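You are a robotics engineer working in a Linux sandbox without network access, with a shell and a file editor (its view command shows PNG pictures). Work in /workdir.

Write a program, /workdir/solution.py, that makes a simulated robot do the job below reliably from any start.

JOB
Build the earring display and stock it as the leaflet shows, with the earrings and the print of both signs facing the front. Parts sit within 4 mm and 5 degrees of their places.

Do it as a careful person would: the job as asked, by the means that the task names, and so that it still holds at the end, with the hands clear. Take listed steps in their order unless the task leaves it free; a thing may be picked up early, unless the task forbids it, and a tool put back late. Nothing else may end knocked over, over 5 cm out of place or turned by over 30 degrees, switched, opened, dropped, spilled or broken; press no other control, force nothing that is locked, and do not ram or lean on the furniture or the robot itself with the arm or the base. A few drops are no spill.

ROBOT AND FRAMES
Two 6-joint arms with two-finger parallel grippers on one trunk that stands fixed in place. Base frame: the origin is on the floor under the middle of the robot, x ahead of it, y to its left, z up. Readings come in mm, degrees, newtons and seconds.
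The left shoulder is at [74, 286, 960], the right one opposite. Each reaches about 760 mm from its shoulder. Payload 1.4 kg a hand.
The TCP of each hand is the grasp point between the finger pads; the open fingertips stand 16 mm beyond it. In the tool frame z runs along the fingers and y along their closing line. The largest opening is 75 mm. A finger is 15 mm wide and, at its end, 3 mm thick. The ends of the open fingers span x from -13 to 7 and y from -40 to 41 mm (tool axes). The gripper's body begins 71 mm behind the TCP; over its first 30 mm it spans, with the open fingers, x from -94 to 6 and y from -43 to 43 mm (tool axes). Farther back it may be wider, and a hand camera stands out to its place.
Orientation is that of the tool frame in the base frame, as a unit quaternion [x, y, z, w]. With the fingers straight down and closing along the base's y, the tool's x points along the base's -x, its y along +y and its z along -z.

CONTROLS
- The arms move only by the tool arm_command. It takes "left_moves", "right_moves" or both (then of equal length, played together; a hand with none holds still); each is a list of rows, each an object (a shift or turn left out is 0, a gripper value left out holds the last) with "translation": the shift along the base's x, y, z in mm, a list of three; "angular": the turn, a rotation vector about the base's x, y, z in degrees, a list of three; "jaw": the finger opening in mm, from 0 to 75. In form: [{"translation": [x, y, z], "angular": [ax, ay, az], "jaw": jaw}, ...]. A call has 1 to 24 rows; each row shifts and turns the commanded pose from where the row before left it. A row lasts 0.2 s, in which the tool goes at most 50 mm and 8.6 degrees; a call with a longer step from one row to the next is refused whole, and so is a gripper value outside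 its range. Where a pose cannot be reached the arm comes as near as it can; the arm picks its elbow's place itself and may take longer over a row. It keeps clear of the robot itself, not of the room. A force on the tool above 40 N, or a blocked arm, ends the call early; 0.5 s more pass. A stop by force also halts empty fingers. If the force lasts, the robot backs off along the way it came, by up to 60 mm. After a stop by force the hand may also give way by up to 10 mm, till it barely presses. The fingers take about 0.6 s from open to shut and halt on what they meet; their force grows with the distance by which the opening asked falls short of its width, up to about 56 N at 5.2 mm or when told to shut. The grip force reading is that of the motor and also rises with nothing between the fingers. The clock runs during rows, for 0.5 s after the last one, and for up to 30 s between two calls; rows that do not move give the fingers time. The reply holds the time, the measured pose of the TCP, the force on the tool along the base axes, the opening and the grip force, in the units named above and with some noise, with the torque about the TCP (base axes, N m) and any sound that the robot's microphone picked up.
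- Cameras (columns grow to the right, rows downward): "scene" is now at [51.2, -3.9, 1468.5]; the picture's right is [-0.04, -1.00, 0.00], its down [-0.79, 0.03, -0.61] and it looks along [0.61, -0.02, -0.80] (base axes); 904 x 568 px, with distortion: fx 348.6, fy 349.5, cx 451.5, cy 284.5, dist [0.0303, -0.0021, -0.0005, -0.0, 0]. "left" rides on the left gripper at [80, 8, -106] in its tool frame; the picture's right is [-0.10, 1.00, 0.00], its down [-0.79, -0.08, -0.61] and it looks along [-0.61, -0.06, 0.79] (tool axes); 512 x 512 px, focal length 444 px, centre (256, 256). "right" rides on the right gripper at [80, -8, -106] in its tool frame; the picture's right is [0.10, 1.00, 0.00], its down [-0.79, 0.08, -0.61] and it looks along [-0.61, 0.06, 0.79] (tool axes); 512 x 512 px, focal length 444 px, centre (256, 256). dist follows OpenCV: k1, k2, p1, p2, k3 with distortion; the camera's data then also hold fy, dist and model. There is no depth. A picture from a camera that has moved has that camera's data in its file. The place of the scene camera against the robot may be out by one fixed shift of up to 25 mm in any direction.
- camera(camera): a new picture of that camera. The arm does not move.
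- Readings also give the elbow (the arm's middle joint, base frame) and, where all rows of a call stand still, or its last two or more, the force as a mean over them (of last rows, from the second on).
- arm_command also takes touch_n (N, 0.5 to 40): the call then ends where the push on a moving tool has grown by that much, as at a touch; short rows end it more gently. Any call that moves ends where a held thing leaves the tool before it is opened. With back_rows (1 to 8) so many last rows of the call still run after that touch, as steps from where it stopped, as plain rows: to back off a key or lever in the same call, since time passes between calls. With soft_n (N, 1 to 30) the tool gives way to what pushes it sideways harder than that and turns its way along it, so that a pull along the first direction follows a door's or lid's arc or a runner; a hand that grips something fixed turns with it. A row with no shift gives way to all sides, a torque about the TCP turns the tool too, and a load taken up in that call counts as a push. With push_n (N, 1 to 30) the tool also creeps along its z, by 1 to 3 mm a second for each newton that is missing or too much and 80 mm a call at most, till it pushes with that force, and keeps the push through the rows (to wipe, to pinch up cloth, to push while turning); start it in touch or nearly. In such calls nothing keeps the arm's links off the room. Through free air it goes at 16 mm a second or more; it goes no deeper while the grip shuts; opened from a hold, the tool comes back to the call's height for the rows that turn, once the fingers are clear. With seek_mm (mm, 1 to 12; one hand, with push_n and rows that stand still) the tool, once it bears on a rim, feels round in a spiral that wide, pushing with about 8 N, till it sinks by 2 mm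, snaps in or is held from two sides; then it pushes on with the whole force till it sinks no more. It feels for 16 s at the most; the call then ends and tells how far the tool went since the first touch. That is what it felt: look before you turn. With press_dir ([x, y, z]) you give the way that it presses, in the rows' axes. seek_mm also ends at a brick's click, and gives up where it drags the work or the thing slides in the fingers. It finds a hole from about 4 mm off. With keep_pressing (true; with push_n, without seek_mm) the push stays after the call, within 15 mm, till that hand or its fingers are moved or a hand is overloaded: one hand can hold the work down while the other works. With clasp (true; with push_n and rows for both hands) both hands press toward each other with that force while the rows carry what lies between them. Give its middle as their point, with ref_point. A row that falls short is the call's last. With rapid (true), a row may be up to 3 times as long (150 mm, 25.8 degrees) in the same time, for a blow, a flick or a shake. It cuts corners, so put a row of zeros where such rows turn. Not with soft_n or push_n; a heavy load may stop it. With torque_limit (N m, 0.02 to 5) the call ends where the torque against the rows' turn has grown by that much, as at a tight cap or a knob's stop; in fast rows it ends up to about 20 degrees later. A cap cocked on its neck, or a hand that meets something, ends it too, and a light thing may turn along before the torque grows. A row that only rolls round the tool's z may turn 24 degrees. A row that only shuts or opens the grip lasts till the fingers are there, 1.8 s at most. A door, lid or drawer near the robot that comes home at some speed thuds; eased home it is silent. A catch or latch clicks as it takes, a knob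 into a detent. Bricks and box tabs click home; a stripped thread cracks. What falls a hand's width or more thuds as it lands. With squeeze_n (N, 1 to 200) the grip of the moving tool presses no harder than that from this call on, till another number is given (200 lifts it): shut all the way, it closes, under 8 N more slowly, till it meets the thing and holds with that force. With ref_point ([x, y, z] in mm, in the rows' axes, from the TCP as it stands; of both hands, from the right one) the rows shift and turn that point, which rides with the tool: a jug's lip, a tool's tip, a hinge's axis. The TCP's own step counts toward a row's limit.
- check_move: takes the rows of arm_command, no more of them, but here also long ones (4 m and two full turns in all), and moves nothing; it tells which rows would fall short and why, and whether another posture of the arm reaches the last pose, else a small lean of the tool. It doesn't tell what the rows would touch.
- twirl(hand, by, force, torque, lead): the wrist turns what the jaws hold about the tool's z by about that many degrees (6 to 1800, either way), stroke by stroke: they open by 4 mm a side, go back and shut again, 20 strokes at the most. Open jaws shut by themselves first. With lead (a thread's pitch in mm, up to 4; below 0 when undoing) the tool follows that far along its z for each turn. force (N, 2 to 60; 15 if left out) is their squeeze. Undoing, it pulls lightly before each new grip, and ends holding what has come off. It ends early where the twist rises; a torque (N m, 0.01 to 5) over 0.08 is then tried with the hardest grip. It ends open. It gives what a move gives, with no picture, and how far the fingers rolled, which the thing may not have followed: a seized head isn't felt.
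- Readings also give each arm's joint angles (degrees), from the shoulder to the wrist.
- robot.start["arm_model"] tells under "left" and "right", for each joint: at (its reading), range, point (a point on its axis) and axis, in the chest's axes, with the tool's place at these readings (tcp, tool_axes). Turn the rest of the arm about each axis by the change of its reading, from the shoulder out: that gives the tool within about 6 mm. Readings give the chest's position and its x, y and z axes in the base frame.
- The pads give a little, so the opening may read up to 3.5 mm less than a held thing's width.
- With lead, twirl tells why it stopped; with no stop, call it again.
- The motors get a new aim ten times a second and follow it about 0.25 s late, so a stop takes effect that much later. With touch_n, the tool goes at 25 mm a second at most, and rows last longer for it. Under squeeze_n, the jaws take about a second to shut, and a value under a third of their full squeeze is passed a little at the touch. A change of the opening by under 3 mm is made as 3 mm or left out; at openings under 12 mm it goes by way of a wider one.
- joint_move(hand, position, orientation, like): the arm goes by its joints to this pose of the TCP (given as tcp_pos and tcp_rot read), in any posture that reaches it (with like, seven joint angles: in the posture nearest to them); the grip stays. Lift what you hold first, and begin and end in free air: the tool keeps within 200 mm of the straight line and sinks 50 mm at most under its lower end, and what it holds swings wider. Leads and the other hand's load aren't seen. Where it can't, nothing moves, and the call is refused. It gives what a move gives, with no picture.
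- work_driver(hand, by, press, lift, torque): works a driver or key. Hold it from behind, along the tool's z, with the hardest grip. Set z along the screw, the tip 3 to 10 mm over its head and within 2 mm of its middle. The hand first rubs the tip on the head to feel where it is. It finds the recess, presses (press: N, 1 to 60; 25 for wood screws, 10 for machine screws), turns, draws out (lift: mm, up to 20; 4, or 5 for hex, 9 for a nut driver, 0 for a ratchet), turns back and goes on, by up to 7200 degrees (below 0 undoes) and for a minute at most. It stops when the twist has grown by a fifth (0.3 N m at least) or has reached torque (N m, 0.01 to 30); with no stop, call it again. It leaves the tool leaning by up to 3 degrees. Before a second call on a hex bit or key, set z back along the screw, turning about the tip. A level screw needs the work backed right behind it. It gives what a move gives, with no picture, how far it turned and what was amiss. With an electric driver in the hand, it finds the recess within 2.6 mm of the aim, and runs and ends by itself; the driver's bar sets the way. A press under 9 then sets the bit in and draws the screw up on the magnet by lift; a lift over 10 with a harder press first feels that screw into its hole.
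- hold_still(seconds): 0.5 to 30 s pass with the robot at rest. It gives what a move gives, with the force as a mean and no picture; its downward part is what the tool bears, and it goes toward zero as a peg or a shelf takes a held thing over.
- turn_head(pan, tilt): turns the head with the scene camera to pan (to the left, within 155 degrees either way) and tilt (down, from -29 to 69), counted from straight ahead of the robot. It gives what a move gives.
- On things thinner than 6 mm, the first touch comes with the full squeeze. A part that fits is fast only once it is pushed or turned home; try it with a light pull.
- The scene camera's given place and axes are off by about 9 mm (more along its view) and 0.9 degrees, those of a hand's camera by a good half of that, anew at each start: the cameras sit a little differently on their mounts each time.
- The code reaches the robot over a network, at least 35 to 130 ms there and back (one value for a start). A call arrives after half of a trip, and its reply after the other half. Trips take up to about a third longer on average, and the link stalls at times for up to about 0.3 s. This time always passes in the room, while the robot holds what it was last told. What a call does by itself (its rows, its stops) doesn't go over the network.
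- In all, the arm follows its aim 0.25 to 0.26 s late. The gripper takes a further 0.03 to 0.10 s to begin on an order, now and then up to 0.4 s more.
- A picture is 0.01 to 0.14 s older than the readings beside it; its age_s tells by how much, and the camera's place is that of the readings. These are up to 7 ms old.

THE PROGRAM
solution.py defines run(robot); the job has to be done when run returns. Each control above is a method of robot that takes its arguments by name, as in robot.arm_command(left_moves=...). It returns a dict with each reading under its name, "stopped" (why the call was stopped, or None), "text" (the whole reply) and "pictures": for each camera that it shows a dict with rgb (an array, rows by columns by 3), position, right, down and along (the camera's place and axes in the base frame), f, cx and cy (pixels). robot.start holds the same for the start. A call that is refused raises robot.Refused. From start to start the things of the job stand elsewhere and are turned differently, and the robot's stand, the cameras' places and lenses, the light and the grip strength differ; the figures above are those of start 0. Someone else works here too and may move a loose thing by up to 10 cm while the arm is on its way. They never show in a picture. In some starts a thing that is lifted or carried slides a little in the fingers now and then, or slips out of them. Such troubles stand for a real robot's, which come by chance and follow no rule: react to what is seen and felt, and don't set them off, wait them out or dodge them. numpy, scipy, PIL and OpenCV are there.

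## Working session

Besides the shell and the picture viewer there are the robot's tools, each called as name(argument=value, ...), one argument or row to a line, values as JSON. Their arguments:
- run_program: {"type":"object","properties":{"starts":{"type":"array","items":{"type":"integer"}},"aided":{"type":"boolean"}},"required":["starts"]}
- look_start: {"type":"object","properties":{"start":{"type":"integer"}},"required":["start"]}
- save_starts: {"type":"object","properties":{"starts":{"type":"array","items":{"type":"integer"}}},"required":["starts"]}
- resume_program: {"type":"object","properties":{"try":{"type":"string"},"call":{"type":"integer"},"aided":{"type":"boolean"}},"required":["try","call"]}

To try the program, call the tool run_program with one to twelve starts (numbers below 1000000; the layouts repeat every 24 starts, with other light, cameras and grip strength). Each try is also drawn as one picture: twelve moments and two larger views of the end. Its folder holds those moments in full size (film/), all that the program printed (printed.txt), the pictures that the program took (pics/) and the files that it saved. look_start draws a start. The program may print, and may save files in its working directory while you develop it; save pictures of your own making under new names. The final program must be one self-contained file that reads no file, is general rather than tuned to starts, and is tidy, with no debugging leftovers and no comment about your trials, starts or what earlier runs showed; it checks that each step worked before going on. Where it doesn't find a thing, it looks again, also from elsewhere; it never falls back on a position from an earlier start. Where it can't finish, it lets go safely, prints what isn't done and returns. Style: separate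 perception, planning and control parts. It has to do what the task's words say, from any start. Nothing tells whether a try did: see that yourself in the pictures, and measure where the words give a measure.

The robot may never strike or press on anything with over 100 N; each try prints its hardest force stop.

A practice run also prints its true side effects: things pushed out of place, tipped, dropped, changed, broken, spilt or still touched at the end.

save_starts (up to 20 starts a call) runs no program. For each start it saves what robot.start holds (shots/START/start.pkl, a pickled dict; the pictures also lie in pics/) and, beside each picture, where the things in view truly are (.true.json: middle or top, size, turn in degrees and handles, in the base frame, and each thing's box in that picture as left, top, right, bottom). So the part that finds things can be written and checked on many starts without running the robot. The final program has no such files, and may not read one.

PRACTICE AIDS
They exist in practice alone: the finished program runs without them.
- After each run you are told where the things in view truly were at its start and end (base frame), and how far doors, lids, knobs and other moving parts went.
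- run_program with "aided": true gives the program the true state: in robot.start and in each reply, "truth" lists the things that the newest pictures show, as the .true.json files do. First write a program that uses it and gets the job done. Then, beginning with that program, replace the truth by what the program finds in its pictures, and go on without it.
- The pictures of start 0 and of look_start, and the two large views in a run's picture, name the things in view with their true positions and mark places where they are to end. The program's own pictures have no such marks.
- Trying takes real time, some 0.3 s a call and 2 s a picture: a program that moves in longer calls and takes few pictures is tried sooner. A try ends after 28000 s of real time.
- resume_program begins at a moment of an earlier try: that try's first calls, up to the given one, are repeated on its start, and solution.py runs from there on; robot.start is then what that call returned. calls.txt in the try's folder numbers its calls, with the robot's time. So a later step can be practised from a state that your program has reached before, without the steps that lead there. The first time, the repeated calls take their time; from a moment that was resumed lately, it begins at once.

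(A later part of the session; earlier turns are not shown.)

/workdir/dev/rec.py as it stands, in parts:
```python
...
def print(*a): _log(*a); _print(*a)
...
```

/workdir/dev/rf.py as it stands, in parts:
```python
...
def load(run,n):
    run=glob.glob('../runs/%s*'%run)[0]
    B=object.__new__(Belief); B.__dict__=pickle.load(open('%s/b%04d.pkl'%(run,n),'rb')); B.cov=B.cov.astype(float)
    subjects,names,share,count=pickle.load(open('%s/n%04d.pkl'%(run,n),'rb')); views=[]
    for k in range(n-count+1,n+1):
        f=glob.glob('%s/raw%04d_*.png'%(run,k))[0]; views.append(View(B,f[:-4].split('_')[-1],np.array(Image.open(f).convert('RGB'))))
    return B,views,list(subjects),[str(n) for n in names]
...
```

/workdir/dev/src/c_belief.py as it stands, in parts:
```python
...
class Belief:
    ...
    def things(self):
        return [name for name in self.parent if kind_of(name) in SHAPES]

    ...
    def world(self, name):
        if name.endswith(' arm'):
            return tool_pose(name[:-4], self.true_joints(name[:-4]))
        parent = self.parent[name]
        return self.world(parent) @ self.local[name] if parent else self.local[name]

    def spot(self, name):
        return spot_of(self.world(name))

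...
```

```bash
cd /workdir/dev; cat src/f_seats.py src/f_workplace.py
```

```text
# ======================================================================================
# Planning: where each part belongs and how it goes in
# ======================================================================================

class Seat:
    """A part's place, given by where its two lower ends come to rest in what holds it.

    The seat's axes: x along the part, y across it, z up.  Nothing is chamfered, so the part goes in
    aslant: the end called 'end' (-1 or 1 along x) comes first, with the other one higher by 'rise'.
    """

    def __init__(self, name, ends, depth, rise):
        self.name, self.kind, self.ends, self.depth, self.rise = name, kind_of(name), ends, depth, rise
        self.holders = list(dict.fromkeys(holder for holder, _ in ends))
        self.bridges = len(self.holders) == 2
        self.half = SIDE_X if self.bridges else SHAPES[self.kind].size[:2].max() / 2
        self.axes = turn(Z, 90 if self.kind == 'side' else 0)
        self.parent = 'base' if self.bridges else self.holders[0]
        self.roll = {'shelf': -4, 'header': 3}.get(self.kind, 0)
        self.feels = X + Y if self.kind == 'shelf' else Y
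        self.hover, self.end = 7, 1

    def stages(self):
        """The header goes into the sides' notches first; then its own notches go over the sides."""
        if self.kind != 'header':
            return [self]
        halving = Seat(self.name, [(holder, point - HALVING_DEPTH * Z) for holder, point in self.ends], HALVING_DEPTH, 5)
        halving.feels, halving.hover, halving.roll, halving.end = X, 4, 0, self.end
        return [self, halving]

    def frame(self, belief):
        a, b = (carry(belief.world(holder), np.array(point)) for holder, point in self.ends)
        x = (b - a) / length(b - a)
        y = np.cross(Z, x) / length(np.cross(Z, x))
        return pose((a + b) / 2, np.c_[x, y, np.cross(x, y)])

    def part(self, belief):
        """The part's pose in the seat's axes."""
        return inverse(self.frame(belief)) @ belief.world(self.name) @ self.axes

    def tilt(self, belief):
        return gap(np.eye(4), self.part(belief))[3:]

    def placed(self, belief, part=np.eye(4)):
        """The part's pose in the room, from its pose in the seat's axes."""
        return self.frame(belief) @ part @ self.axes.T

    def tip(self, end):
        return X * self.half * end

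    def miss(self, belief, end):
        """How far one end of the part is from its place."""
        holder, point = self.ends[end > 0]
        way = carry(belief.world(self.name) @ self.axes, self.tip(end)) - carry(belief.world(holder), np.array(point))
        return way @ self.frame(belief)[:3, :3]

    def caught(self, belief, end):
        along, across, height = self.miss(belief, end)
        return abs(along) < 20 and abs(across) < 2.5 and -15 < height < self.depth - 2.5

    def holds(self, belief):
        return self.caught(belief, -1) and self.caught(belief, 1)

    def possible(self, belief):
        """No end can lie deeper than its place, nor below the rim unless it is in line."""
        misses = [self.miss(belief, end) for end in (-1, 1)]
        return all(z > -2.5 and (z > self.depth - 4 or abs(y) < 3.5) for _, y, z in misses if self.kind != 'header')

    def home(self, belief, end):
        """Where one end of the part belongs, in the seat's axes; leaning holders shift it a little."""
        holder, point = self.ends[end > 0]
        return carry(inverse(self.frame(belief)) @ belief.world(holder), np.array(point)) - self.tip(end)

    def slanted(self, end, place, other_y, other_z, roll=0):
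        """A pose in the seat's axes, given the shift of one end and the other end's y and z."""
        yaw, pitch = np.degrees(end * (place[1:] - np.array([other_y, other_z])) / 2 / self.half)
        return pose(place + self.tip(end)) @ turn(Z, yaw) @ turn(Y, -pitch) @ turn(X, roll) @ pose(-self.tip(end))

    def landing(self, end):
        """Where an end is set down: off its place to the side from which an edge of it catches."""
        if self.kind == 'shelf':
            return np.array([2.2 * end, 1.2 if self.ends[0][1][2] == STEP_TOP[-1] else 2.2, 0])
        return self.feels * (end, 1, 0) * 1.5 if self.bridges else -X * end * 7.

    def approach(self, height):
        place = self.landing(self.end) + Z * (self.depth + height)
        return self.slanted(self.end, place, place[1], place[2] + self.rise, self.roll)

    def goals(self, belief):
        return np.array([self.placed(belief, self.approach(25)), self.placed(belief, self.approach(-4)),
                         self.stages()[-1].placed(belief)])

    def best_grip(self, belief, fence):
        """The cost, hand and grip for putting the part in; also settles which end goes in first."""
        choices = []
        for self.end in (-1, 1):
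            toe = carry(self.axes, self.tip(self.end))
            choices.append((*choose_grip(belief, fence, self.name, self.goals(belief), toe), self.end))
        *choice, self.end = min(choices, key=lambda choice: choice[0])
        return choice

    def sensitivity(self, belief):
        """How the two ends' misses change with the state."""
        return np.vstack([(transfer(self.axes @ pose(self.tip(end))) @ belief.sensitivity(self.name, holder))[:3]
                          for end, (holder, _) in zip((-1, 1), self.ends)])

    def concern(self, belief):
        return self.sensitivity(belief) * np.c_[[1 if self.bridges else .6, 1, .7] * 2]

    def bind(self, belief):
        """Takes in that both ends of the part lie in their places, up to their play."""
        belief.take_in(self.sensitivity(belief), -np.r_[self.miss(belief, -1), self.miss(belief, 1)], (.7, 1, .4) * 2)
        if self.kind == 'shelf':
            belief.take_in(belief.sensitivity(self.name, 'base')[3:4], -self.tilt(belief)[:1], [.15])


def slot_seat(name, holder, x, y, rise):
    kind = kind_of(name)
    along = (Y if kind == 'side' else X) * SHAPES[kind].size[:2].max() / 2
    middle = np.array([x, y, shape_of(holder).size[2] - SLOT_DEPTH[kind]])
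    return Seat(name, [(holder, middle - along), (holder, middle + along)], SLOT_DEPTH[kind], rise)


def shelf_seat(name, level):
    return Seat(name, [(side, (0, TENON_Y[level], STEP_TOP[level])) for side in SIDES], TENON_HEIGHT, 20)


def seats_in_order(belief, colours):
    """The leaflet's steps.  The farthest shelf gets the easiest seat, and the cards go in from the top row down."""
    shelves = sorted(SHELVES, key=lambda name: -belief.spot(name)[0])
    seats = [slot_seat(SIDES[way > 0], 'base', way * SIDE_X, SIDE_Y, 18) for way in (1, -1)]
    seats += [shelf_seat(name, level) for level, name in enumerate(shelves)]
    cards = list(CARDS)
    for level, way in itertools.product((2, 1, 0), (1, -1)):
        cards.remove(card := next(name for name in cards if colours[name] == STOCK[level][way > 0]))
        seats.append(slot_seat(card, shelves[level], way * CARD_X, 0, 11))
    notches = [(side, (0, NOTCH_Y, NOTCH_FLOOR)) for side in SIDES]
    return seats + [slot_seat('price', 'base', 0, PRICE_Y, 12), Seat('header', notches, POST_TOP - NOTCH_FLOOR, 14)]
# ======================================================================================
# Planning: bringing the work within reach
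# ======================================================================================
# The base, and the signs at the back of the card rest, may come beyond the reach of an upright hand.

FACING = -90.
GYRATION = 130.
STRIDE = np.array([1, 1, GYRATION * RAD])
SIGN_REACH = 480.
PULL_LEAD = 50.
RIM_FROM, RIM_TO, RIM_BITE = SIDE_X + 3.5, 115., 10.


def overhang(bench, name, spots):
    return bench.beyond_front(carry(flat(spots), shape_of(name).footprint())).max(-1)


def nearer_hand(belief, name):
    return min(HANDS, key=lambda hand: length(belief.world(name)[:3, 3] - ROOT[hand]))


def handle_of_rest(belief):
    """The card by which the card rest is drawn near: the one nearest to its middle."""
    cards = [name for name in CARDS if belief.parent[name] == 'card rest']
    return min(cards, key=lambda name: length(belief.local[name][:2, 3]), default=None)


def drawn_spots(belief):
    return np.array([spot_of(belief.world('card rest') @ shift(y=-pull)) for pull in range(0, 166, 15)])


def choose_drawn_spot(belief, bench, seat):
    """How far to draw the card rest toward the robot for a part at its back to go into its seat."""
    spots = drawn_spots(belief)
    cost = np.arange(len(spots)) / 8 + ((overhang(bench, 'card rest', spots) - 45).clip(0) / 22) ** 2
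    cost += (20 - apart('card rest', spots, 'base', belief.spot('base'))).clip(0) ** 2 / 8
    cost += [min(seat.best_grip(belief.moved('card rest', spot), bench.fence)[0], 40 + off)
             for spot, off in zip(spots, length(spots - likely_drawn_spot(belief)) / 10)]
    return spots[cost.argmin()]


def likely_drawn_spot(belief):
    spots, root = drawn_spots(belief), ROOT[nearer_hand(belief, 'card rest')]
    headers = (flat(spots) @ belief.local['header'])[:, :2, 3]
    return spots[np.abs(length(headers - root[:2]) - SIGN_REACH).argmin()]


def choose_workplace(belief, bench, seats):
    """The spot for the base at which every seat is well within the reach of the hand that fetches its part."""
    near = likely_drawn_spot(belief)
    spots = grid(np.arange(355, 481, 15), np.arange(-160, 161, 15), FACING + np.arange(-12, 13, 3))
    gaps = np.min([apart('base', spots, 'card rest', belief.spot('card rest')), apart('base', spots, 'card rest', near),
                   apart('base', spots, 'side rest', belief.spot('side rest')) - 25], axis=0)
    over = overhang(bench, 'base', spots)
    able = (gaps > 18) & (gaps < 130) & (over < 65)
    if not able.any():
        raise Setback('the table has no room for the base within reach')
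    spots, cost = spots[able], ((over + 8).clip(0) / 16)[able] ** 1.5 + ((30 - gaps).clip(0) / 6)[able] ** 2
    plan, stocker = belief.moved('base', spots[cost.argmin()]), nearer_hand(belief, 'card rest')
    for seat in seats:
        if seat.name == handle_of_rest(belief):
            plan = plan.moved('card rest', near)
        hand = stocker if plan.parent[seat.name] == 'card rest' else OTHER[stocker]
        cost = cost + seat_costs(plan, bench.fence, hand, seat, spots)
        plan.put(seat.name, seat.parent, inverse(plan.world(seat.parent)) @ seat.placed(plan), np.zeros(6))
    return spots[cost.argmin()]


def seat_costs(belief, fence, hand, seat, spots):
    """How awkward it is for a hand to fill a seat, for each of many spots of the base."""
    def space_of(name):
        return Space(belief, hand, fence, ignore={seat.name, *belief.things()} - set(belief.family(name)) | {seat.name}, alone=True)

    grips, costs = grips_for(seat.kind)
    if seat.kind != 'shelf':
        costs = awkwardness(space_of(seat.name), thickness_of(seat.name), fetching(belief, seat.name, grips), costs / 3)
    display, best = space_of('base'), np.full(len(spots), 9. if seat.kind in ('shelf', 'card') else 60.)
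    for seat.end in (-1, 1):
        stages = delivering(seat.goals(belief), grips)
        room = np.min([display.room(*hand_cloud(tools, thickness_of(seat.name) + play)) for tools, play in stages], axis=0)
        able = np.flatnonzero(np.isfinite(costs) & (room > 4))
        tools = inverse(belief.world('base')) @ np.array([tools[able] for tools, _ in stages])
        slack = display.reach(belief.on_table(spots)[:, None, None] @ tools).min(1)
        best = np.minimum(best, (costs[able] + 40 / (slack - 1).clip(2) + (3 - slack).clip(0)).min(1, initial=99))
    return best


def slide_path(belief, bench, goal):
    """Spots that take the base to its goal, clear of the rests and of as many shelves as may be, turning near the robot."""
    start = belief.spot('base')
    others = [name for name in belief.things() if belief.parent[name] == 'table' and name != 'base']
    swing = wrap(goal[2] - start[2])
    best = None
    for swing in [swing] + [swing - 360 * np.sign(swing)] * int(abs(swing) > 150):
        end = np.r_[goal[:2], start[2] + swing]
        vias, scatter = np.linspace(start, end, 4)[1:3], np.array([50, 50, 10 + abs(swing) / 3])
        for _ in range(6):
            trials = vias + np.r_[np.zeros((1, 2, 3)), RANDOM.normal(0, 1, (120, 2, 3)) * scatter]
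            keys = [np.tile(start, (len(trials), 1)), trials[:, 0], trials[:, 1], np.tile(end, (len(trials), 1))]
            paths = np.concatenate([np.linspace(a, b, 12, axis=1)[:, 1:] for a, b in zip(keys, keys[1:])], 1)
            steps = np.diff(paths, axis=1, prepend=keys[0][:, None]) * STRIDE
            bother = 1 + ((overhang(bench, 'base', paths) - 30).clip(0) / 15) ** 2
            cost = (np.abs(steps[..., 2]) * (paths[..., 0] - 490).clip(0) / 40).sum(1)
            for name in others:
                room = apart('base', paths, name, belief.spot(name))
                if kind_of(name) == 'shelf':
                    cost += 12 * (15 - room.min(1)).clip(0, 20)
                else:
                    bother += ((20 - room).clip(0) / 6) ** 2
            cost += (length(steps) * bother).sum(1)
            vias, scatter = trials[cost.argmin()], scatter * .6
        if best is None or cost.min() < best[0]:
            best = cost.min(), [start, *vias, end]
    return path_through(*best[1])


def path_through(*spots):
    keys = np.array(spots) * STRIDE
    return np.vstack([keys[0]] + [dots(a, b, 8)[1:] for a, b in zip(keys, keys[1:])]) / STRIDE


def stride(spot, goals):
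    """The slide from a spot to others, with the turn told as the way that a thing's rim goes."""
    way = goals - spot
    way[..., 2] = wrap(way[..., 2])
    return way * STRIDE


def in_the_way(belief, name, spots, path):
    """How much nearer than it should a shelf lies to the base's path, and to its goal."""
    along = np.min([apart(name, spots, 'base', spot) for spot in path[::-3]], axis=0)
    return np.maximum(10 - along, 22 - apart(name, spots, 'base', path[-1]))


def parking_spots(belief, bench, name, path):
    """Spots on the bare table where a shelf is out of the base's way and easy to pick up again, the best first."""
    spots = grid(np.arange(300, 621, 10), np.arange(-500, 560, 15), FACING + np.array([0, -15, 15, -30, 30, 70, 90, 110]))
    room = bench.room(carry(flat(spots), shape_of(name).footprint(25))).min(-1)
    spots, room = spots[room > 0], room[room > 0]
    room = np.minimum(room + 12, 12 - in_the_way(belief, name, spots, path))
    for other in belief.things():
        if belief.parent[other] == 'table' and other not in (name, 'base'):
            room = np.minimum(room, apart(name, spots, other, belief.spot(other)) - 6)
    turned = np.abs(wrap(spots[:, 2] - belief.spot(name)[2], 180))
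    reach = np.min([((length(spots[:, :2] - ROOT[hand][:2]) - 400).clip(0) / 60) ** 2
                    + 2 * (hand == nearer_hand(belief, 'card rest')) for hand in HANDS], axis=0)
    spots = spots[room > 12][(30 / room.clip(1, 30) + turned / 60 + reach)[room > 12].argsort()]
    return spots[np.unique(np.geomspace(1, len(spots), 40).astype(int)) - 1] if len(spots) else spots


def rim_grips():
    """Tool poses, in the base's axes, with one finger in a long slot and the other one outside."""
    grips = np.array([pinch(np.array([way * (RIM_FROM + RIM_TO) / 2, SIDE_Y + along, 20 - RIM_BITE]), tilt, X, flip)
                      for way in (-1, 1) for along in (-52, -26, 0, 26, 52) for tilt in range(-45, 46, 9) for flip in (1, -1)])
    points, radii = hand_cloud(grips, RIM_TO - RIM_FROM)
    sunk = (points[..., 2] - radii < 23) & (np.abs(points[..., 0]) - radii < RIM_TO - 5)
    in_slot = (np.abs(points[..., 1] - SIDE_Y) < 66) & (np.abs(points[..., 0]) - radii > RIM_FROM - 6.2)
    return grips[(in_slot | ~sunk).all(1) & ((points[..., 2] - radii).min(1) > 18 - RIM_BITE - 2)]


def pushers():
    """Tool poses, in the card rest's axes, with the back of a finger at the middle of its front face."""
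    point = np.array([0, -SHAPES['card rest'].size[1] / 2 - 4.5, 7])
    return np.array([pinch(point, tilt, Y, flip) for tilt in range(-24, 25, 8) for flip in (1, -1)])


def choose_hold(belief, fence, name, holds, opening, path):
    """The hand and hold that can take a thing farthest along its path, and how many spots far."""
    choices = []
    for hand in HANDS:
        space = Space(belief, hand, fence, ignore=[name], alone=True)
        # The motors' aim runs ahead of a hand that pulls, and it too has to keep clear of the robot.
        space.solids.append((ROBOT_BODY, shift(x=-PULL_LEAD * (path[-1, 0] < path[0, 0]))))
        tools = belief.on_table(path)[:, None] @ holds
        postures = joints_for(hand, tools)
        slack = np.minimum.accumulate(np.minimum(space.slack(postures), space.reach(shift(z=35) @ tools)), axis=0)
        counts = (slack > 12).sum(0)
        last = counts - 1, np.arange(len(holds))
        comfort = np.minimum(slack[last], 25) / 8 + np.minimum(room_to_body(hand, postures[last], opening), 130) / 25
        for k in np.argsort(-counts - comfort)[:60]:
            if counts[k] > 1:
                free = np.minimum.accumulate(space.clearance(postures[:counts[k]:2, k], opening)) > 7
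                count = min(counts[k], 2 * free.sum())
                choices.append((count + comfort[k], hand, holds[k], count))
    choices = [choice for choice in choices if choice[3] > 1]
    if not choices:
        raise Setback(f'no hold on the {name} is in reach')
    return max(choices, key=lambda choice: choice[0])[1:]
```

```bash
cd /workdir/dev; cat src/f_planning.py
```

```text
# ======================================================================================
# Planning: clearance, routes, viewpoints and grips
# ======================================================================================

FAR = 45.
JAW_PLAY = 16.
STAND_OFF, LIFT = 32., 30.
FORK_OPEN, FORK_NARROW, FORK_DEPTH = 25., 6., 9.
ROBOT_BODY = Shape([((-300, -470, 0), (163, 470, 852)), ((-100, -60, 0), (90, 60, 1600))], [])


def room_to_body(hand, postures, opening):
    points, radii = arm_cloud(hand, postures, opening)
    return (ROBOT_BODY.distance(points.reshape(-1, 3)).reshape(len(postures), -1) - radii)[:, :-4].min(1)


class Space:
    """Everything that one arm, and what it holds, could run into."""

    def __init__(self, belief, hand, fence, ignore=(), alone=False):
        self.belief, self.hand = belief, hand
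        held = belief.riders(hand)
        self.load = np.vstack([np.zeros((0, 3))] + [carry(belief.relative(name, hand), shape_of(name).points[::3])
                                                    for name in held if name not in ignore])
        self.solids = [(shape_of(name), inverse(belief.world(name)))
                       for name in belief.things() if name not in held and name not in ignore]
        self.solids += [(fence, np.eye(4)), (ROBOT_BODY, np.eye(4))]
        self.top = belief.world('table')[2, 3]
        self.balls, self.radii = np.zeros((0, 3)), np.zeros(0)
        if not alone:
            self.avoid_other_arm(belief.true_joints(OTHER[hand]))

    def avoid_other_arm(self, q):
        other = OTHER[self.hand]
        balls, radii = arm_cloud(other, q, self.belief.opening[other])
        keep = (radii > 0) | (np.arange(len(radii)) % 7 == 0)
        self.balls, self.radii = np.vstack([self.balls, balls[keep]]), np.r_[self.radii, radii[keep] + 14]

    def cloud(self, postures, opening):
        points, radii = arm_cloud(self.hand, postures, opening)
        return (np.concatenate([carry(tool_pose(self.hand, postures), self.load), points], 1),
                np.r_[np.zeros(len(self.load)), radii])

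    def room_to_other_arm(self, postures, opening):
        points, radii = self.cloud(postures, opening)
        keep = (radii > 0) | (np.arange(len(radii)) % 5 == 0)
        apart = cdist(points[:, keep].reshape(-1, 3), self.balls) - self.radii
        return (apart.min(1, initial=FAR + 60).reshape(len(postures), -1) - radii[keep]).min(1)

    def room(self, points, radii):
        """The least distance to the table and the solids, up to FAR, for each of many clouds of balls."""
        every, every_radius = points.reshape(-1, 3), np.tile(radii, len(points))
        room = np.minimum(every[:, 2] - self.top - every_radius + 4 * (every_radius == 0), FAR)
        for shape, to_shape in self.solids:
            local = carry(to_shape, every)
            near = (np.abs(local - shape.middle) - shape.size / 2).max(1) - every_radius < room
            if shape is ROBOT_BODY:
                near &= np.tile(np.arange(len(radii)) < len(radii) - 4, len(points))
            room[near] = np.minimum(room[near], shape.distance(local[near]) - every_radius[near])
        return room.reshape(len(points), -1).min(1)

    def clearance(self, postures, opening):
        room = self.room(*self.cloud(postures, opening))
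        return np.minimum(room, self.room_to_other_arm(postures, opening)) if len(self.balls) else room

    def slack(self, postures):
        """By how many degrees the joints are from their limits, and the elbow from the robot's neck."""
        elbow = np.abs(arm_links(self.hand, postures)[2][..., :2])
        to_neck = length((elbow - ROBOT_BODY.high[1, :2]).clip(0)) - 55
        return np.minimum(joint_slack(self.belief.as_read(self.hand, postures)), to_neck / 4)

    def reach(self, tools):
        return self.slack(joints_for(self.hand, tools))


JOINT_COST = np.array([8, 8, 7, 4, 3, 2.])


def travel(q0, q1):
    """Roughly how far the hand goes between two postures."""
    return length((q1 - q0) * JOINT_COST)


def route(space, start, goal, opening):
    """Postures to go through, by straight moves of the joints, from start to goal."""
    ends = np.array([start, goal])
    end_room, end_places = space.clearance(ends, opening), tool_pose(space.hand, ends)[:, :3, 3]
    for margin in (28, 18, 10, 6):
        def free(a, b):
            postures = np.linspace(a, b, int(travel(a, b) / 14) + 2)
            away = cdist(tool_pose(space.hand, postures)[:, :3, 3], end_places)
            needed = np.minimum(margin, (end_room - 2 + .25 * (away - 8).clip(0)).min(1))
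            return all((space.clearance(postures[k::4], opening) > needed[k::4]).all() for k in range(min(4, len(postures))))

        path = [start, goal] if free(start, goal) else detour(space, start, goal, free)
        if path:
            k = 0
            while k < len(path) - 2:
                if free(path[k], path[k + 2]):
                    del path[k + 1]
                else:
                    k += 1
            return path[1:]
    raise NoWay(f'no free way for the {space.hand} arm')


def detour(space, start, goal, free):
    """Grows a tree of free moves from each end, mostly upward and back, until the two meet."""
    trees = [[start]], [[goal]]
    for attempt in range(160):
        tree, other_tree = trees[attempt % 2], trees[1 - attempt % 2]
        branch = tree[0 if attempt < 16 else RANDOM.integers(len(tree))]
        lift = pose(RANDOM.normal((-25, 0, 55), 10 + min(attempt, 45)))
        q = joints_for(space.hand, lift @ tool_pose(space.hand, branch[-1]))
        q[3:] += RANDOM.normal(0, min(attempt / 2, 18), 3)
        q[2] = max(q[2], JOINT_LOW[2] + 6)
        if attempt > 16 and attempt % 6 < 2:
            q = branch[-1] + RANDOM.uniform(0, .6, 6) ** 2 * (PARKED[space.hand] - branch[-1])
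        if space.slack(q) < 1 or not free(branch[-1], q):
            continue
        tree.append(branch + [q])
        for other in sorted(other_tree, key=lambda path: travel(path[-1], q))[:2] + other_tree[-1:]:
            if free(q, other[-1]):
                path = tree[-1] + other[::-1]
                return path[::-1] if attempt % 2 else path
    return None


def viewpoints(space, target, opening, near=170, far=380):
    """Free postures from which the hand's camera has the target in the open part of its picture."""
    count = 12000
    heading, down = RANDOM.uniform(-130, 130, count), RANDOM.uniform(8, 80, count)
    angles = np.c_[heading, down + 90, RANDOM.normal(90, 22, count)]
    aside = np.c_[RANDOM.normal(8, 6, count), RANDOM.normal(0, 6, count)]
    sight = Rotation.from_euler('ZYZ', angles, degrees=True)
    cameras = np.tile(np.eye(4), (count, 1, 1))
    cameras[:, :3, :3] = (sight * Rotation.from_euler('XY', -aside, degrees=True)).as_matrix()
    cameras[:, :3, 3] = target - sight.apply(Z) * RANDOM.uniform(near, far, (count, 1))
    postures = joints_for(space.hand, cameras @ inverse(space.belief.local[f'{space.hand} camera']))
    postures, free = postures[(space.slack(postures) > 5) & (np.abs(postures[:, 4]) < 70)], []
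    for first in range(0, len(postures), 150):
        if len(free) < 60:
            free += list(postures[first:first + 150][space.clearance(postures[first:first + 150], opening) > 24])
    return free[:60]


def foresee(belief, hand, q, names):
    """The belief as sure as it would be after a picture from this posture, and how many dots that would show."""
    belief = belief.copy()
    belief.set_joints(hand, belief.as_read(hand, q))
    spots = dots_of_things(belief, [View(belief, hand)], names)
    information = spots.by_state.T * (.35 * spots.weight) @ spots.by_state
    belief.cov = np.linalg.solve(np.eye(len(information)) + belief.cov @ information, belief.cov)
    return belief, len(spots.weight)


def doubt_after(belief, hand, q, names, concern):
    belief, count = foresee(belief, hand, q, names)
    rows = concern(belief)
    return np.sqrt(np.trace(rows @ belief.cov @ rows.T)) * (1 + 40 / (10 + count))


def ranked_views(space, target, names, concern, **distances):
    """Postures for a look at the named things, the most telling first."""
    belief, hand = space.belief, space.hand
    postures = viewpoints(space, target, belief.opening[hand], **distances)
    here = belief.true_joints(hand)
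    return sorted(postures, key=lambda q: doubt_after(belief, hand, q, names, concern) * (1 + travel(here, q) / 5000))


def pinch(point, tilt, across, flip):
    """Tool pose that pinches a plate along 'across', leaning in its plane, with the lowest fingertip corner at point."""
    along = np.cross(across, Z)
    z = np.sin(tilt * RAD) * along - np.cos(tilt * RAD) * Z
    y = flip * across
    return pose(point - TIP * z + 6 * abs(np.sin(tilt * RAD)) * Z, np.c_[np.cross(y, z), y, z])


@functools.cache
def grips_for(kind):
    """Tool poses in the part's own axes, and their costs."""
    shape = SHAPES[kind]
    if kind == 'side':
        grips = [(pinch(np.array([0, y, z]), -tilt, X, -1), np.hypot(y - 28, z - 55) / 25 + abs(tilt - 40) / 25)
                 for tilt in (20, 30, 40, 50, 60, 70) for y, z in ((35, 75), (25, 55), (10, 52), (-5, 48), (-12, 36))]
    else:
        bite, offsets, reach = {'card': (14, (0, -8, 8), 8), 'price': (14, (0, -8, 8), 8),
                                'header': (20, (0, -20, 20, -40, 40, -60, 60), 25),
                                'shelf': (10, (0, -15, 15, -30, 30, -45, 45), 20)}[kind]
        grips = [(pinch(np.array([x, 0, shape.size[2] - bite]), tilt, Y, flip), abs(x) / reach + abs(tilt) / 15)
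                 for x in offsets for tilt in range(-56, 57, 8) for flip in (1, -1)]
    poses, costs = (np.array(column) for column in zip(*grips))
    points, radii = hand_cloud(np.array([poses, poses @ shift(z=-STAND_OFF)]), thickness_of(kind) + JAW_PLAY)
    room = (shape.distance(points.reshape(-1, 3)).reshape(points.shape[:-1]) - radii).min((0, 2))
    return poses[room > 3.5], (costs + 3 / room.clip(3.5))[room > 3.5]


def fetching(belief, name, grips):
    """The tool poses on the way of picking a thing up, each with the play of the jaws there."""
    tools = belief.world(name) @ grips
    return [(tools, JAW_PLAY), (tools @ shift(z=-STAND_OFF), JAW_PLAY), (shift(z=LIFT) @ tools, 0)]


def delivering(goals, grips):
    tools = goals[..., None, :, :] @ grips
    return [(some, 0) for some in tools[:-1]] + [(tools[-1], JAW_PLAY), (tools[-1] @ shift(z=-STAND_OFF), JAW_PLAY)]


def awkwardness(space, thickness, stages, costs):
    """Adds to the grips' costs how near they come to the joints' limits and to things; infinite if too near."""
    costs = costs.copy()
    postures = [joints_for(space.hand, tools) for tools, _ in stages]
    for slack in map(space.slack, postures):
        costs += np.where(slack > 1.5, 3 / slack.clip(1.5), np.inf)
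    for some, (_, play) in zip(postures, stages):
        able = np.isfinite(costs)
        if able.any():
            room = space.clearance(some[able], thickness + play)
            costs[able] += np.where(room > 3.5, 3 / room.clip(3.5), np.inf)
    return costs


def easiest(belief, fence, name, thickness, poses, stages, costs):
    """The cost, hand and tool pose that do best through all stages."""
    choices = []
    for hand in HANDS:
        total = awkwardness(Space(belief, hand, fence, ignore=[name], alone=True), thickness, stages, costs)
        choices.append((total.min(), hand, poses[total.argmin()]))
    return min(choices, key=lambda choice: choice[0])


def choose_grip(belief, fence, name, goals, toe=(0, 0, 0)):
    """The cost, hand and grip that suit best both where a thing is and at the goals; near its toe if possible."""
    poses, costs = grips_for(kind_of(name))
    return easiest(belief, fence, name, thickness_of(name), poses,
                   fetching(belief, name, poses) + delivering(np.array(goals), poses),
                   costs + length(poses[:, :2, 3] - toe[:2]) / 70)


def choose_play(space, thickness, tool):
    """How much wider than a thing the jaws open, to have about as much room outside as inside."""
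    postures = joints_for(space.hand, np.array([tool @ shift(z=-back) for back in (7, 20, STAND_OFF)]))
    return max(JAW_PLAY + np.arange(0, 17, 4), key=lambda play: min(play / 2, space.clearance(postures, thickness + play).min()))


def way_out(space, tool, opening):
    """Where to draw the hand back to, in the plane of its pads: clear of all things, and along its fingers if that will do."""
    angles, ways = grid(range(-60, 61, 20), (STAND_OFF, 1.5 * STAND_OFF)).T
    steps = -np.c_[np.sin(angles * RAD), 0 * angles, np.cos(angles * RAD)] * ways[:, None]
    tools = np.array([[tool @ pose(share * step) for share in (.25, .5, .75, 1)] for step in steps])
    postures = joints_for(space.hand, tools)
    merit = space.clearance(postures.reshape(-1, 6), opening).reshape(-1, 4).clip(max=6).sum(1)
    merit += space.clearance(postures[:, -1], 0).clip(max=12) + 2 * space.slack(postures).min(1).clip(max=1)
    return tools[(merit - np.abs(angles) / 15 - ways / 12).argmax(), -1]


def choose_fork(belief, fence, card):
    """The cost, hand and pose, in the upright card's axes, of open fingers that straddle its top.

    Under the header the hand has to lean to the front.
    """
    point = Z * (SHAPES['card'].size[2] - FORK_DEPTH)
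    cases = grid(range(-40, 41, 8), (1, -1), range(0, 21, 4))
    poses = np.array([turn_about(point + Z * FORK_DEPTH / 2, X, lean) @ pinch(point, tilt, Y, flip) for tilt, flip, lean in cases])
    here = belief.world(belief.parent[card]) @ upright(belief, card)
    stages = [(shift(z=height) @ here @ poses, 3) for height in (0, STAND_OFF)]
    stages += [(here @ poses @ turn_about(HUB, Z, roll), FORK_NARROW + 3 - FORK_OPEN) for roll in (-11, 11)]
    return easiest(belief, fence, card, FORK_OPEN, poses, stages, np.abs(cases[:, 0]) / 25 + cases[:, 2] / 60)
```

```bash
cd /workdir/dev; cat src/i_sliding.py; cat rec.py; cat rf.py; head -20 ../runs/035_start47/say.txt | cut -c1-200
```

```text
# ======================================================================================
# Control: sliding the base and the card rest over the table
# ======================================================================================

RIM_JAW = 31.
FRICTION = {'base': 17., 'card rest': 5.}
CLIMB = {'base': 4.5, 'card rest': 8.}


class Hauling:
    """Slides a thing that a hand has hold of, piece by piece, leading the arm by the friction that it learns."""

    def __init__(self, hands, hand, name, pusher=None):
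        """A hand that only pushes is not held down by the thing; 'pusher' is the pose in which it is to stay."""
        self.hands, self.belief, self.hand, self.arm, self.name = hands, hands.belief, hand, hands.arms[hand], name
        self.hold, self.friction, self.chunk, self.sink = self.belief.relative(hand, name), FRICTION[name], 5, None
        self.width = self.arm.opening
        if pusher is not None:
            self.hold, self.friction, self.chunk, self.sink, self.width = pusher, 3., 3, 1.5, -1

    def along(self, path, allowed=7):
        belief, name = self.belief, self.name
        passed, stalls = 0, 0
        for _ in range(len(path) // self.chunk + 8):
            off = length(stride(belief.spot(name), path[passed:passed + 2 * self.chunk]))
            passed += off.argmin()
            if off.min() > 35 or stalls > 1:
                break
            if passed == len(path) - 1 and off[-1] < allowed:
                return
            before = belief.spot(name)
            self.slide_to(path[min(passed + self.chunk, len(path) - 1)])
            stalls += length(stride(before, belief.spot(name))) < 3
        if length(stride(belief.spot(name), path[-1])) > 3 * allowed:
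            raise Slipped(f'the {name} does not follow the hand')

    def slide_to(self, goal):
        belief, name, hand = self.belief, self.name, self.hand
        start = belief.spot(name)
        way = stride(start, goal)
        heading = way / length(way)
        shares = np.r_[0, 0, np.linspace(0, 1, int(length(way) / 5) + 2)[1:], 1, 1]
        efforts = np.r_[.5, np.ones(len(shares) - 2), 0]
        load = self.friction * np.r_[heading[:2], 0, 0, 0, 1.2 * GYRATION * heading[2]]
        with contextlib.suppress(Blocked, Slipped):
            tools = belief.on_table(start + np.outer(shares, way / STRIDE)) @ shift(z=-(self.sink or 0)) @ self.hold
            self.arm.bear(tools, np.outer(efforts, load), belief.world(name)[:3, 3])
        self.arm.relax()
        slip = self.locate()
        lag = stride(belief.spot(name), goal)
        self.hands.say('   slide', way, 'lag', lag, 'F', float(self.friction), 'slip', slip, self.arm.opening)
        if length(slip) > 15 or slip[2] > CLIMB[name]:
            raise Slipped(f'the {name} has slipped in the hand')
        self.hold = shift(*slip[:2]) @ self.hold
        if self.sink is not None:
            self.sink = np.clip(self.sink + .6 * slip[2], 0, 6)
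        self.friction = np.clip(self.friction + .25 * lag @ heading, 3, 23)

    def locate(self):
        """Finds the thing at the hand, and tells how far the fingertips have slipped on it.

        So near a view, from an arm that has been under load, says nothing sure about the arm itself.
        """
        belief, name, hand = self.belief, self.name, self.hand

        def slip(guess):
            return carry(guess.relative(hand, name), TIP * Z) - carry(self.hold, TIP * Z)

        belief.put(name, 'table', flat(spot_of(belief.world(hand) @ inverse(self.hold))), lying(3, 2))
        if self.arm.opening < self.width / 2:
            raise Setback(f'the {name} has slipped out of the hand')
        before = belief.copy()
        belief.loosen(name, lying(2, 1))
        if not self.hands.look([hand], name, plausible=lambda guess: slip(guess)[2] > -6):
            raise Setback(f'the {name} is not at the hand')
        slipped, seen = slip(belief), belief.relative(name, hand)
        belief.adopt(before)
        belief.local[name] = flat(spot_of(belief.world(hand) @ seen))
        return slipped


class Sliding:
    """Brings the base and the card rest to where the arms can work at them."""

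    def __init__(self, hands):
        self.hands, self.belief = hands, hands.belief

    def move_base(self, path):
        hands, belief = self.hands, self.belief
        for _ in range(10):
            off = length(stride(belief.spot('base'), path))
            if off[-1] < 21:
                return
            if off.min() > 30:
                break
            path = path[min(off.argmin(), len(path) - 3):]
            hand, grip, count = choose_hold(belief, hands.fence, 'base', rim_grips(), 40, path)
            hands.say('RIM', hand, count, len(path), grip[:3, 3], grip[:3, 2])
            hands.park(OTHER[hand])
            self.pinch_rim(hand, grip)
            try:
                with contextlib.suppress(Slipped):
                    Hauling(hands, hand, 'base').along(path[:count])
            finally:
                hands.withdraw(hand, RIM_JAW)
        raise Setback('the base does not get to its place')

    def pinch_rim(self, hand, grip):
        """Sinks one finger into a long slot of the base and shuts the jaws on the rim beside it."""
        hands, belief, arm = self.hands, self.belief, self.hands.arms[hand]

        def tool(height, aside=0):
            return shift(z=height) @ belief.world('base') @ grip @ shift(y=aside)

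        hands.go(hand, arm.posture_for(tool(40)), RIM_JAW)
        belief.loosen('base', lying(2, .8))
        drift = 0
        for _ in range(5):
            for height in (22, RIM_BITE + 4):
                if not hands.look([hand], 'base'):
                    raise Setback('the base is not where it was')
                arm.glide(tool(height))
            arm.settle(tool(height), tool(height) @ shift(z=TIP), np.array([2, .7, 1.5, 1.5, 1.5, 1]), 4)
            arm.glide(tool(-2, -drift), 3, free=False)
            hands.look([hand], 'base')
            drift = np.clip(drift + .8 * gap(grip, belief.relative(hand, 'base'))[1], -4, 4)
            hands.say('   rim', gap(grip, belief.relative(hand, 'base')))
            if belief.relative(hand, 'base')[2, 3] < grip[2, 3] + 3:
                arm.set_jaw(0)
                if abs(arm.opening - (RIM_TO - RIM_FROM)) < 3:
                    return
                arm.set_jaw(RIM_JAW)
            arm.glide(tool(22), free=False)
        raise Setback('the finger does not find the slot of the base')

    def draw_rest(self, goal):
        """Draws the card rest near by one of its cards."""
        hands, belief = self.hands, self.belief
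        card = handle_of_rest(belief)
        cost, hand, grip = choose_grip(belief, hands.fence, card, [belief.on_table(goal) @ belief.local[card]])
        hands.say('DRAW', card, hand, cost, grip[:3, 3], grip[:3, 2])
        if not np.isfinite(cost):
            raise Setback('no grip on the card rest is in reach')
        hands.park(OTHER[hand])
        hands.close_on(card, hand, grip)
        try:
            Hauling(hands, hand, 'card rest').along(path_through(belief.spot('card rest'), goal), 8)
        finally:
            hands.withdraw(hand, thickness_of(card) + JAW_PLAY)

    def push_rest(self, goal):
        """Pushes the card rest back by its front face."""
        hands, belief = self.hands, self.belief
        path = path_through(belief.spot('card rest'), goal)
        hand, hold, count = choose_hold(belief, hands.fence, 'card rest', pushers(), 0, path)
        hands.say('PUSH', hand, count, len(path), hold[:3, 3], hold[:3, 2])
        arm = hands.arms[hand]
        hands.go(hand, arm.posture_for(belief.world('card rest') @ shift(0, -12, 30) @ hold), 0)
        belief.loosen('card rest', lying(2, .8))
        for away in (10, 4, -1):
            if not hands.look([hand], 'card rest'):
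                raise Setback('the card rest is not where it was')
            arm.glide(belief.world('card rest') @ shift(y=-away) @ hold, free=away > 0)
        with contextlib.suppress(Slipped):
            Hauling(hands, hand, 'card rest', hold).along(path[:count], 12)
        arm.glide(shift(z=30) @ belief.world(hand) @ shift(z=-15), free=False)
import base64,zlib
class Recorder:
    def __init__(s,robot,n=0): s.r=robot; s.start=robot.start; s.Refused=robot.Refused; s.log=[]; s.n=n; s.truth=robot.start.get('truth'); s.t=robot.start.get('time',0)
    def __getattr__(s,name):
        def call(**kw):
            r=getattr(s.r,name)(**kw); s.n+=1; s.t=r.get('time',s.t)
            if r.get('truth') is not None: s.truth=r['truth']
            for c,p in r.get('pictures',{}).items(): cv2.imwrite('raw%04d_%s.png'%(s.n,c),np.ascontiguousarray(p['rgb'][:,:,::-1]))
            s.log.append((s.n,name,kw,{k:({c:{a:b for a,b in p.items() if a!='rgb'} for c,p in v.items()} if k=='pictures' else v) for k,v in r.items()})); return r
        return call
    def save(s): pickle.dump(s.log,open('log.pkl','wb'))
def true_of(rob,kind): return [(t['centre'],t['yaw'],t['tilt']) for k,t in truth_list(rob.truth) if k==kind]
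def fmt(a): return ' '.join(('%.2f'%x if isinstance(x,float) else np.array2string(x,precision=1,separator=',').replace(' ','') if isinstance(x,np.ndarray) else str(x)) for x in a)
_LOG=open('say.txt','w'); _print=print
def _log(*a): _print(*a,file=_LOG,flush=True)
def print(*a): _log(*a); _print(*a)
def _say(self,*a): _log(self.rig.robot.n,fmt(a))
def _note(self,views,fit,subjects,good):
    n=self.rig.robot.n; t='%.2f s%.1f %s %s'%(fit.share(),fit.surprise,' '.join('%s=%.2f/%d'%(k,fit.share(k),fit.expected.get(k,0)) for k in subjects),'' if good else 'BAD')
    (not good) and _log(n,'  look',t); cv2.imwrite('fit%04d.jpg'%n,np.hstack([draw_fit(v,[fit],1.5,'%d %s %s'%(n,v.camera,t)) for v in views])[:,:,::-1]); pickle.dump(dict(self.belief.__dict__,cov=self.belief.cov.astype(np.float32)),open('b%04d.pkl'%n,'wb')); pickle.dump((subjects,list(fit.expected),fit.share(),len(views)),open('n%04d.pkl'%n,'wb'))
Hands.say=_say; Hands.note=_note
def _truth(self,name):
    rob=self.rig.robot; c=[t for k,t in truth_list(rob.truth or []) if k==kind_of(name)]
    if not c: return '-'
    p=carry(self.belief.world(name),shape_of(name).middle); t=min(c,key=lambda t:length(p-t['centre']))
    return 'T%s/%d/%d'%(str([int(v) for v in t['centre']]).replace(' ',''),t['yaw'],t['tilt']) if length(p-t['centre'])<30 else '-'
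Hands.truth=_truth
def _snote(self,name,best,spots): _log('   search',name,'%.2f'%best.share() if best else None,best.belief.spot(name).round() if best else '')
Survey.note=_snote
_run=run
def run(robot):
    robot=Recorder(robot)
    try: _run(robot)
    finally: robot.save(); _log('end t=%.0f'%robot.t)
from lib import *
import glob
from PIL import Image
def load(run,n):
    run=glob.glob('../runs/%s*'%run)[0]
    B=object.__new__(Belief); B.__dict__=pickle.load(open('%s/b%04d.pkl'%(run,n),'rb')); B.cov=B.cov.astype(float)
    subjects,names,share,count=pickle.load(open('%s/n%04d.pkl'%(run,n),'rb')); views=[]
    for k in range(n-count+1,n+1):
        f=glob.glob('%s/raw%04d_*.png'%(run,k))[0]; views.append(View(B,f[:-4].split('_')[-1],np.array(Image.open(f).convert('RGB'))))
    return B,views,list(subjects),[str(n) for n in names]
if __name__=='__main__':
    B,views,subjects,names=load(sys.argv[1],int(sys.argv[2])); ims=[]
    print([B.spread(n,views[0].frame) for n in subjects])
    for k in (1,1,2,4):
        b=B.copy(); b.cov=b.cov*k*k; t=time.time(); f=best_fit(b,views,names); print(k,'%.2f %.1f %.2fs'%(f.share(),f.surprise,time.time()-t),[gap(B.relative(n,views[0].frame),f.belief.relative(n,views[0].frame)) for n in subjects]); ims+=[draw_fit(v,[f],1) for v in views]
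    save_sheet(ims,4)
   search card rest 0.66 [ 551. -210.  -88.]
   search side rest 0.73 [ 627.  358. -114.]
   search base 0.74 [578.  82. 163.]
   search shelf 1 0.79 [484. 365.  93.]
   search shelf 2 0.78 [376. 115.  84.]
   search shelf 3 0.80 [389. 375.  94.]
12 calibrated left [0.8,-0.6,-0.8,-1.9,-0.3,-0.] [0.2,2.4,-9.3,0.2,-0.4,0.7]
21 calibrated right [-0.4,0.7,-1.5,1.2,-1.1,-1.6] [-1.1,-5.7,-0.6,0.5,-0.2,-0.6]
23 WORKPLACE [581.6,60.4,161.3] [400.,50.,270.] 47
23 PARK shelf 2 [381.7,100.7,82.5] [360.,-215.,-90.] right 4.12
31 close 64.00 [-1.1,-1.,0.4,0.2,-0.3,-0.2]
35 held 35.40 [-3.1,0.1,2.3,0.,-0.6,-0.1]
43 RIM left 47 47 [101.8,62.2,26.1] [-0.,0.5,-0.9]
54    rim [-0.3,-0.3,1.5,-0.1,-0.,-0.3]
58    slide [-39.8,7.5,5.] lag [-6.6,4.,-1.] F 17.00 slip [-0.2,0.8,-0.5] 26.90
61    slide [-36.6,4.8,2.1] lag [-2.,4.9,-3.8] F 18.77 slip [0.2,0.7,-0.1] 26.70
64    slide [-23.5,7.2,20.] lag [-1.4,1.,3.5] F 19.37 slip [-0.,0.3,-0.1] 26.70
67    slide [-12.3,4.1,40.5] lag [-3.4,3.1,9.9] F 20.23 slip [0.,0.7,1.] 26.80
70    slide [-12.1,5.6,39.5] lag [-5.1,3.5,7.5] F 22.90 slip [0.1,-0.9,2.1] 26.70
73    slide [-13.8,6.,37.1] lag [-5.5,3.4,6.8] F 23.00 slip [-0.1,-2.1,1.7] 26.50
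```

```bash
cd /workdir/dev; ls ../runs/035_start47/b0*.pkl | tail -3; cat > y1.py <<'E'
from rf import *
B,views,subjects,names=load('035_start47',478)
for n in B.things(): print(n,B.parent[n],B.world(n)[:3,3].round(),B.spot(n).round())
E
python3 y1.py; cat src/c_belief.py
```

```text
../runs/035_start47/b0470.pkl
../runs/035_start47/b0473.pkl
../runs/035_start47/b0478.pkl
card rest table [ 439. -240.  740.] [ 439. -240.  -90.]
card 1 shelf 2 [454.  61. 867.] [454.  61. -93.]
card 2 shelf 2 [451. -12. 867.] [451. -12. -93.]
card 3 shelf 3 [409. -11. 825.] [409. -11. -93.]
card 4 card rest [ 404. -153.  744.] [ 404. -153.  -91.]
card 5 card rest [ 403. -239.  744.] [ 403. -239.  -91.]
card 6 shelf 1 [366. -10. 784.] [366. -10. -92.]
price card rest [ 474. -239.  744.] [ 474. -239.  -90.]
header card rest [ 545. -240.  744.] [ 545. -240.  -90.]
side rest table [641. 323. 740.] [ 641.  323. -117.]
side 1 base [423. 111. 749.] [423. 111. -92.]
side 2 base [416. -59. 748.] [416. -59. -92.]
base table [402.  27. 740.] [402.  27. -92.]
shelf 1 base [367.  28. 780.] [367.  28. -93.]
shelf 2 base [452.  25. 864.] [452.  25. -93.]
shelf 3 base [410.  26. 822.] [410.  26. -93.]
# ======================================================================================
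# Perception: what is believed about the robot and the things
# ======================================================================================

JOINT_OFFSET_SPREAD = np.array([.9, .9, 1.4, 2.2, 1.8, 2.3])
TOOL_SPREAD = np.array([1.3, 1.3, 1.3, .25, .25, .25])
MOUNT_SPREAD = np.array([4, 4, 4, .3, .3, .3])
BACKLASH = np.array([.1, 0, 0, 0, .05, .05])
PLAY = np.array([.13, .07, .07, .15, .15, .2])
FLEX = np.array([.06, .06, .08, .5, .5, .5]) / 1000
FORCE_SPREAD = np.array([1.2, 1.2, 2.5])
SCENE_SPREAD = np.array([12, 12, 14, .7, .7, .7])
BENCH_HEIGHT, BENCH_SPREAD = 740., 6.


def lying(place, yaw):
    """Spread of a thing that lies flat on the table."""
    return np.array([place, place, .03, .01, .01, yaw])


# How much each kind of part moves in its seat when the display is touched.
SHIFTINESS = {'base': lying(.15, .05), 'side': [.15, .3, .05, .05, .5, .1], 'shelf': [.4, .4, .1, .02, .05, .15],
              'card': [.2, .1, .05, .7, .05, .1], 'price': [.1, .1, .05, .3, .05, .1], 'header': [.5, .3, .1, .5, .05, .1]}


class Belief:
    """A tree of poses with one joint Gaussian error (an extended Kalman filter).

    The six numbers of '<hand> arm' are the offsets of its joint readings.  '<hand>' is the
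    tool, whose own small error fades as the arm moves, and '<hand> camera' rides on it.
    """

    def __init__(self):
        self.parent, self.local, self.rows = {}, {}, {}
        self.cov = np.zeros((0, 0))
        self.read, self.offset, self.lost_motion, self.opening = {}, {}, {}, {}
        self.put('table', None, shift(z=BENCH_HEIGHT), [0, 0, BENCH_SPREAD, 0, 0, 0])
        self.put('head', None, np.eye(4), np.zeros(6))
        self.put('scene camera', 'head', np.eye(4), SCENE_SPREAD)
        for hand in HANDS:
            self.offset[hand], self.lost_motion[hand] = np.zeros(6), np.zeros(6)
            self.put(f'{hand} arm', None, np.eye(4), JOINT_OFFSET_SPREAD)
            self.put(hand, f'{hand} arm', np.eye(4), TOOL_SPREAD)
            self.put(f'{hand} camera', hand, MOUNT[hand], MOUNT_SPREAD)

    def copy(self):
        twin = object.__new__(Belief)
        twin.__dict__ = {key: value.copy() for key, value in self.__dict__.items()}
        return twin

    def adopt(self, other):
        self.__dict__ = other.__dict__

    def things(self):
        return [name for name in self.parent if kind_of(name) in SHAPES]

    def riders(self, name):
        """Everything that stands in, or is held by, the named thing or hand."""
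        direct = [other for other in self.things() if self.parent[other] == name]
        return direct + [rider for other in direct for rider in self.riders(other)]

    def family(self, name):
        """The thing that stands on the table or is in a hand, with all that rides on it."""
        while self.parent[name] not in ('table', *HANDS):
            name = self.parent[name]
        return [name] + self.riders(name)

    def true_joints(self, hand):
        q = self.read[hand]
        return q + self.offset[hand] + sag(hand, q) + self.lost_motion[hand]

    def as_read(self, hand, q):
        return q - self.offset[hand] - sag(hand, q)

    def world(self, name):
        if name.endswith(' arm'):
            return tool_pose(name[:-4], self.true_joints(name[:-4]))
        parent = self.parent[name]
        return self.world(parent) @ self.local[name] if parent else self.local[name]

    def spot(self, name):
        return spot_of(self.world(name))

    def on_table(self, spots):
        return flat(spots, self.local['table'][2, 3])

    def relative(self, name, frame):
        return inverse(self.world(frame)) @ self.world(name)

    def sensitivity(self, name, frame=None):
        """How the pose, absolute or against a frame, changes with the whole state."""
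        if frame:
            return self.sensitivity(name) - transfer(self.relative(name, frame)) @ self.sensitivity(frame)
        parent = self.parent[name]
        J = transfer(self.local[name]) @ self.sensitivity(parent) if parent else np.zeros((6, len(self.cov)))
        J[:, self.rows[name]] = jacobian(name[:-4], self.true_joints(name[:-4])) if name.endswith(' arm') \
            else np.eye(6)
        return J

    def spread(self, name, frame=None):
        J = self.sensitivity(name, frame)
        return np.sqrt(np.einsum('ij,jk,ik->i', J, self.cov, J).clip(0))

    def put(self, name, parent, local, spread):
        """Sets a pose afresh, forgetting what was known of it."""
        if name not in self.rows:
            self.rows[name] = slice(len(self.cov), len(self.cov) + 6)
            self.cov = np.pad(self.cov, (0, 6))
        self.parent[name], self.local[name] = parent, local
        self.cov[self.rows[name]] = self.cov[:, self.rows[name]] = 0
        self.loosen(name, spread)

    def loosen(self, name, spread, about=(0, 0, 0)):
        """Allows for a thing having shifted, and turned about a point of its own."""
        root = transfer(inverse(pose(about))) * spread
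        self.cov[self.rows[name], self.rows[name]] += root @ root.T

    def allow_slip(self, name, amount):
        """Allows for a held thing having slid and turned between the pads."""
        across = X if kind_of(name) == 'side' else Y
        self.loosen(name, amount * np.r_[.6 - .55 * across, .1 + 1.2 * across], inverse(self.local[name])[:3, 3])

    def allow_slide(self, name, way):
        """Allows for a held thing having slid down between the pads by some such way."""
        self.loosen_together({name: np.r_[way * self.world(name)[2, :3], 0, 0, 0]})

    def loosen_together(self, changes):
        """Allows for several things having made these changes in step."""
        change = np.zeros(len(self.cov))
        for name, own in changes.items():
            change[self.rows[name]] = own
        self.cov += np.outer(change, change)

    def strain(self, hand, point):
        """Allows for the arm having bent under a change of the force at a point."""
        bending = FLEX[:, None] * leverage(hand, self.true_joints(hand), point)[:, :3] * FORCE_SPREAD
        self.loosen_joints(hand, np.c_[bending, np.diag(PLAY)])
        self.loosen(hand, .3 * TOOL_SPREAD)

    def loosen_joints(self, hand, changes):
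        root = jacobian(hand, self.true_joints(hand)) @ changes
        self.cov[self.rows[hand], self.rows[hand]] += root @ root.T

    def hand_over(self, name, parent):
        """Hangs a thing on another parent without moving it."""
        F = np.eye(len(self.cov))
        F[self.rows[name]] = self.sensitivity(name, parent)
        self.local[name], self.parent[name] = self.relative(name, parent), parent
        self.cov = F @ self.cov @ F.T

    def moved(self, name, spot):
        """The belief as it would be with a thing lying elsewhere."""
        twin = self.copy()
        twin.parent[name], twin.local[name] = 'table', flat(spot)
        return twin

    def swap_ends(self, name):
        """Calls the other end of a symmetrical thing its right one."""
        signs = np.ones(len(self.cov))
        signs[self.rows[name]] = -1, -1, 1, -1, -1, 1
        self.local[name], self.cov = self.local[name] @ turn(Z, 180), self.cov * np.outer(signs, signs)

    def set_joints(self, hand, q):
        step = q - self.read.get(hand, q)
        self.read[hand] = q
        self.lost_motion[hand] = np.clip(self.lost_motion[hand] - step, -BACKLASH, BACKLASH)
        moved = max(0, length(step) - .1)
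        keep = np.exp(-moved / 40 - .03 * min(moved, 1))
        self.local[hand] = nudge(keep * gap(np.eye(4), self.local[hand]))
        self.cov[self.rows[hand]] *= keep
        self.cov[:, self.rows[hand]] *= keep
        self.loosen(hand, TOOL_SPREAD * np.sqrt(1 - keep ** 2))
        self.loosen_joints(hand, np.diag(keep * np.minimum(np.abs(step), PLAY)))

    def changed(self, change):
        twin = self.copy()
        for name, rows in self.rows.items():
            if name.endswith(' arm'):
                twin.offset[name[:-4]] = self.offset[name[:-4]] + change[rows]
            elif np.abs(change[rows]).max() > 1e-6:
                twin.local[name] = self.local[name] @ nudge(change[rows])
        return twin

    def cov_root(self):
        values, vectors = np.linalg.eigh(self.cov)
        return (vectors * np.sqrt(values.clip(0)))[:, values > 1e-7]

    def sighted(self, name, spot, camera):
        """Takes in that a camera sees a thing lie at a spot; that spot shares in the camera's error."""
        self.put(name, 'table', flat(spot), lying(100, 20))
        eye = self.relative(camera, name)[:3, 3]
        J = self.sensitivity(name, camera)
        self.take_in(np.vstack([J[:2] - np.outer(eye[:2] / eye[2], J[2]), J[5]]), np.zeros(3), (3, 3, 1.4))

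    def take_in(self, J, surprise, spread):
        """Takes in measurements that change by J with the state and are off what was believed by a surprise."""
        gain = np.linalg.solve(J @ self.cov @ J.T + np.diag(np.square(spread)), J @ self.cov).T
        self.cov = self.cov - gain @ J @ self.cov
        self.adopt(self.changed(gain @ surprise))
```

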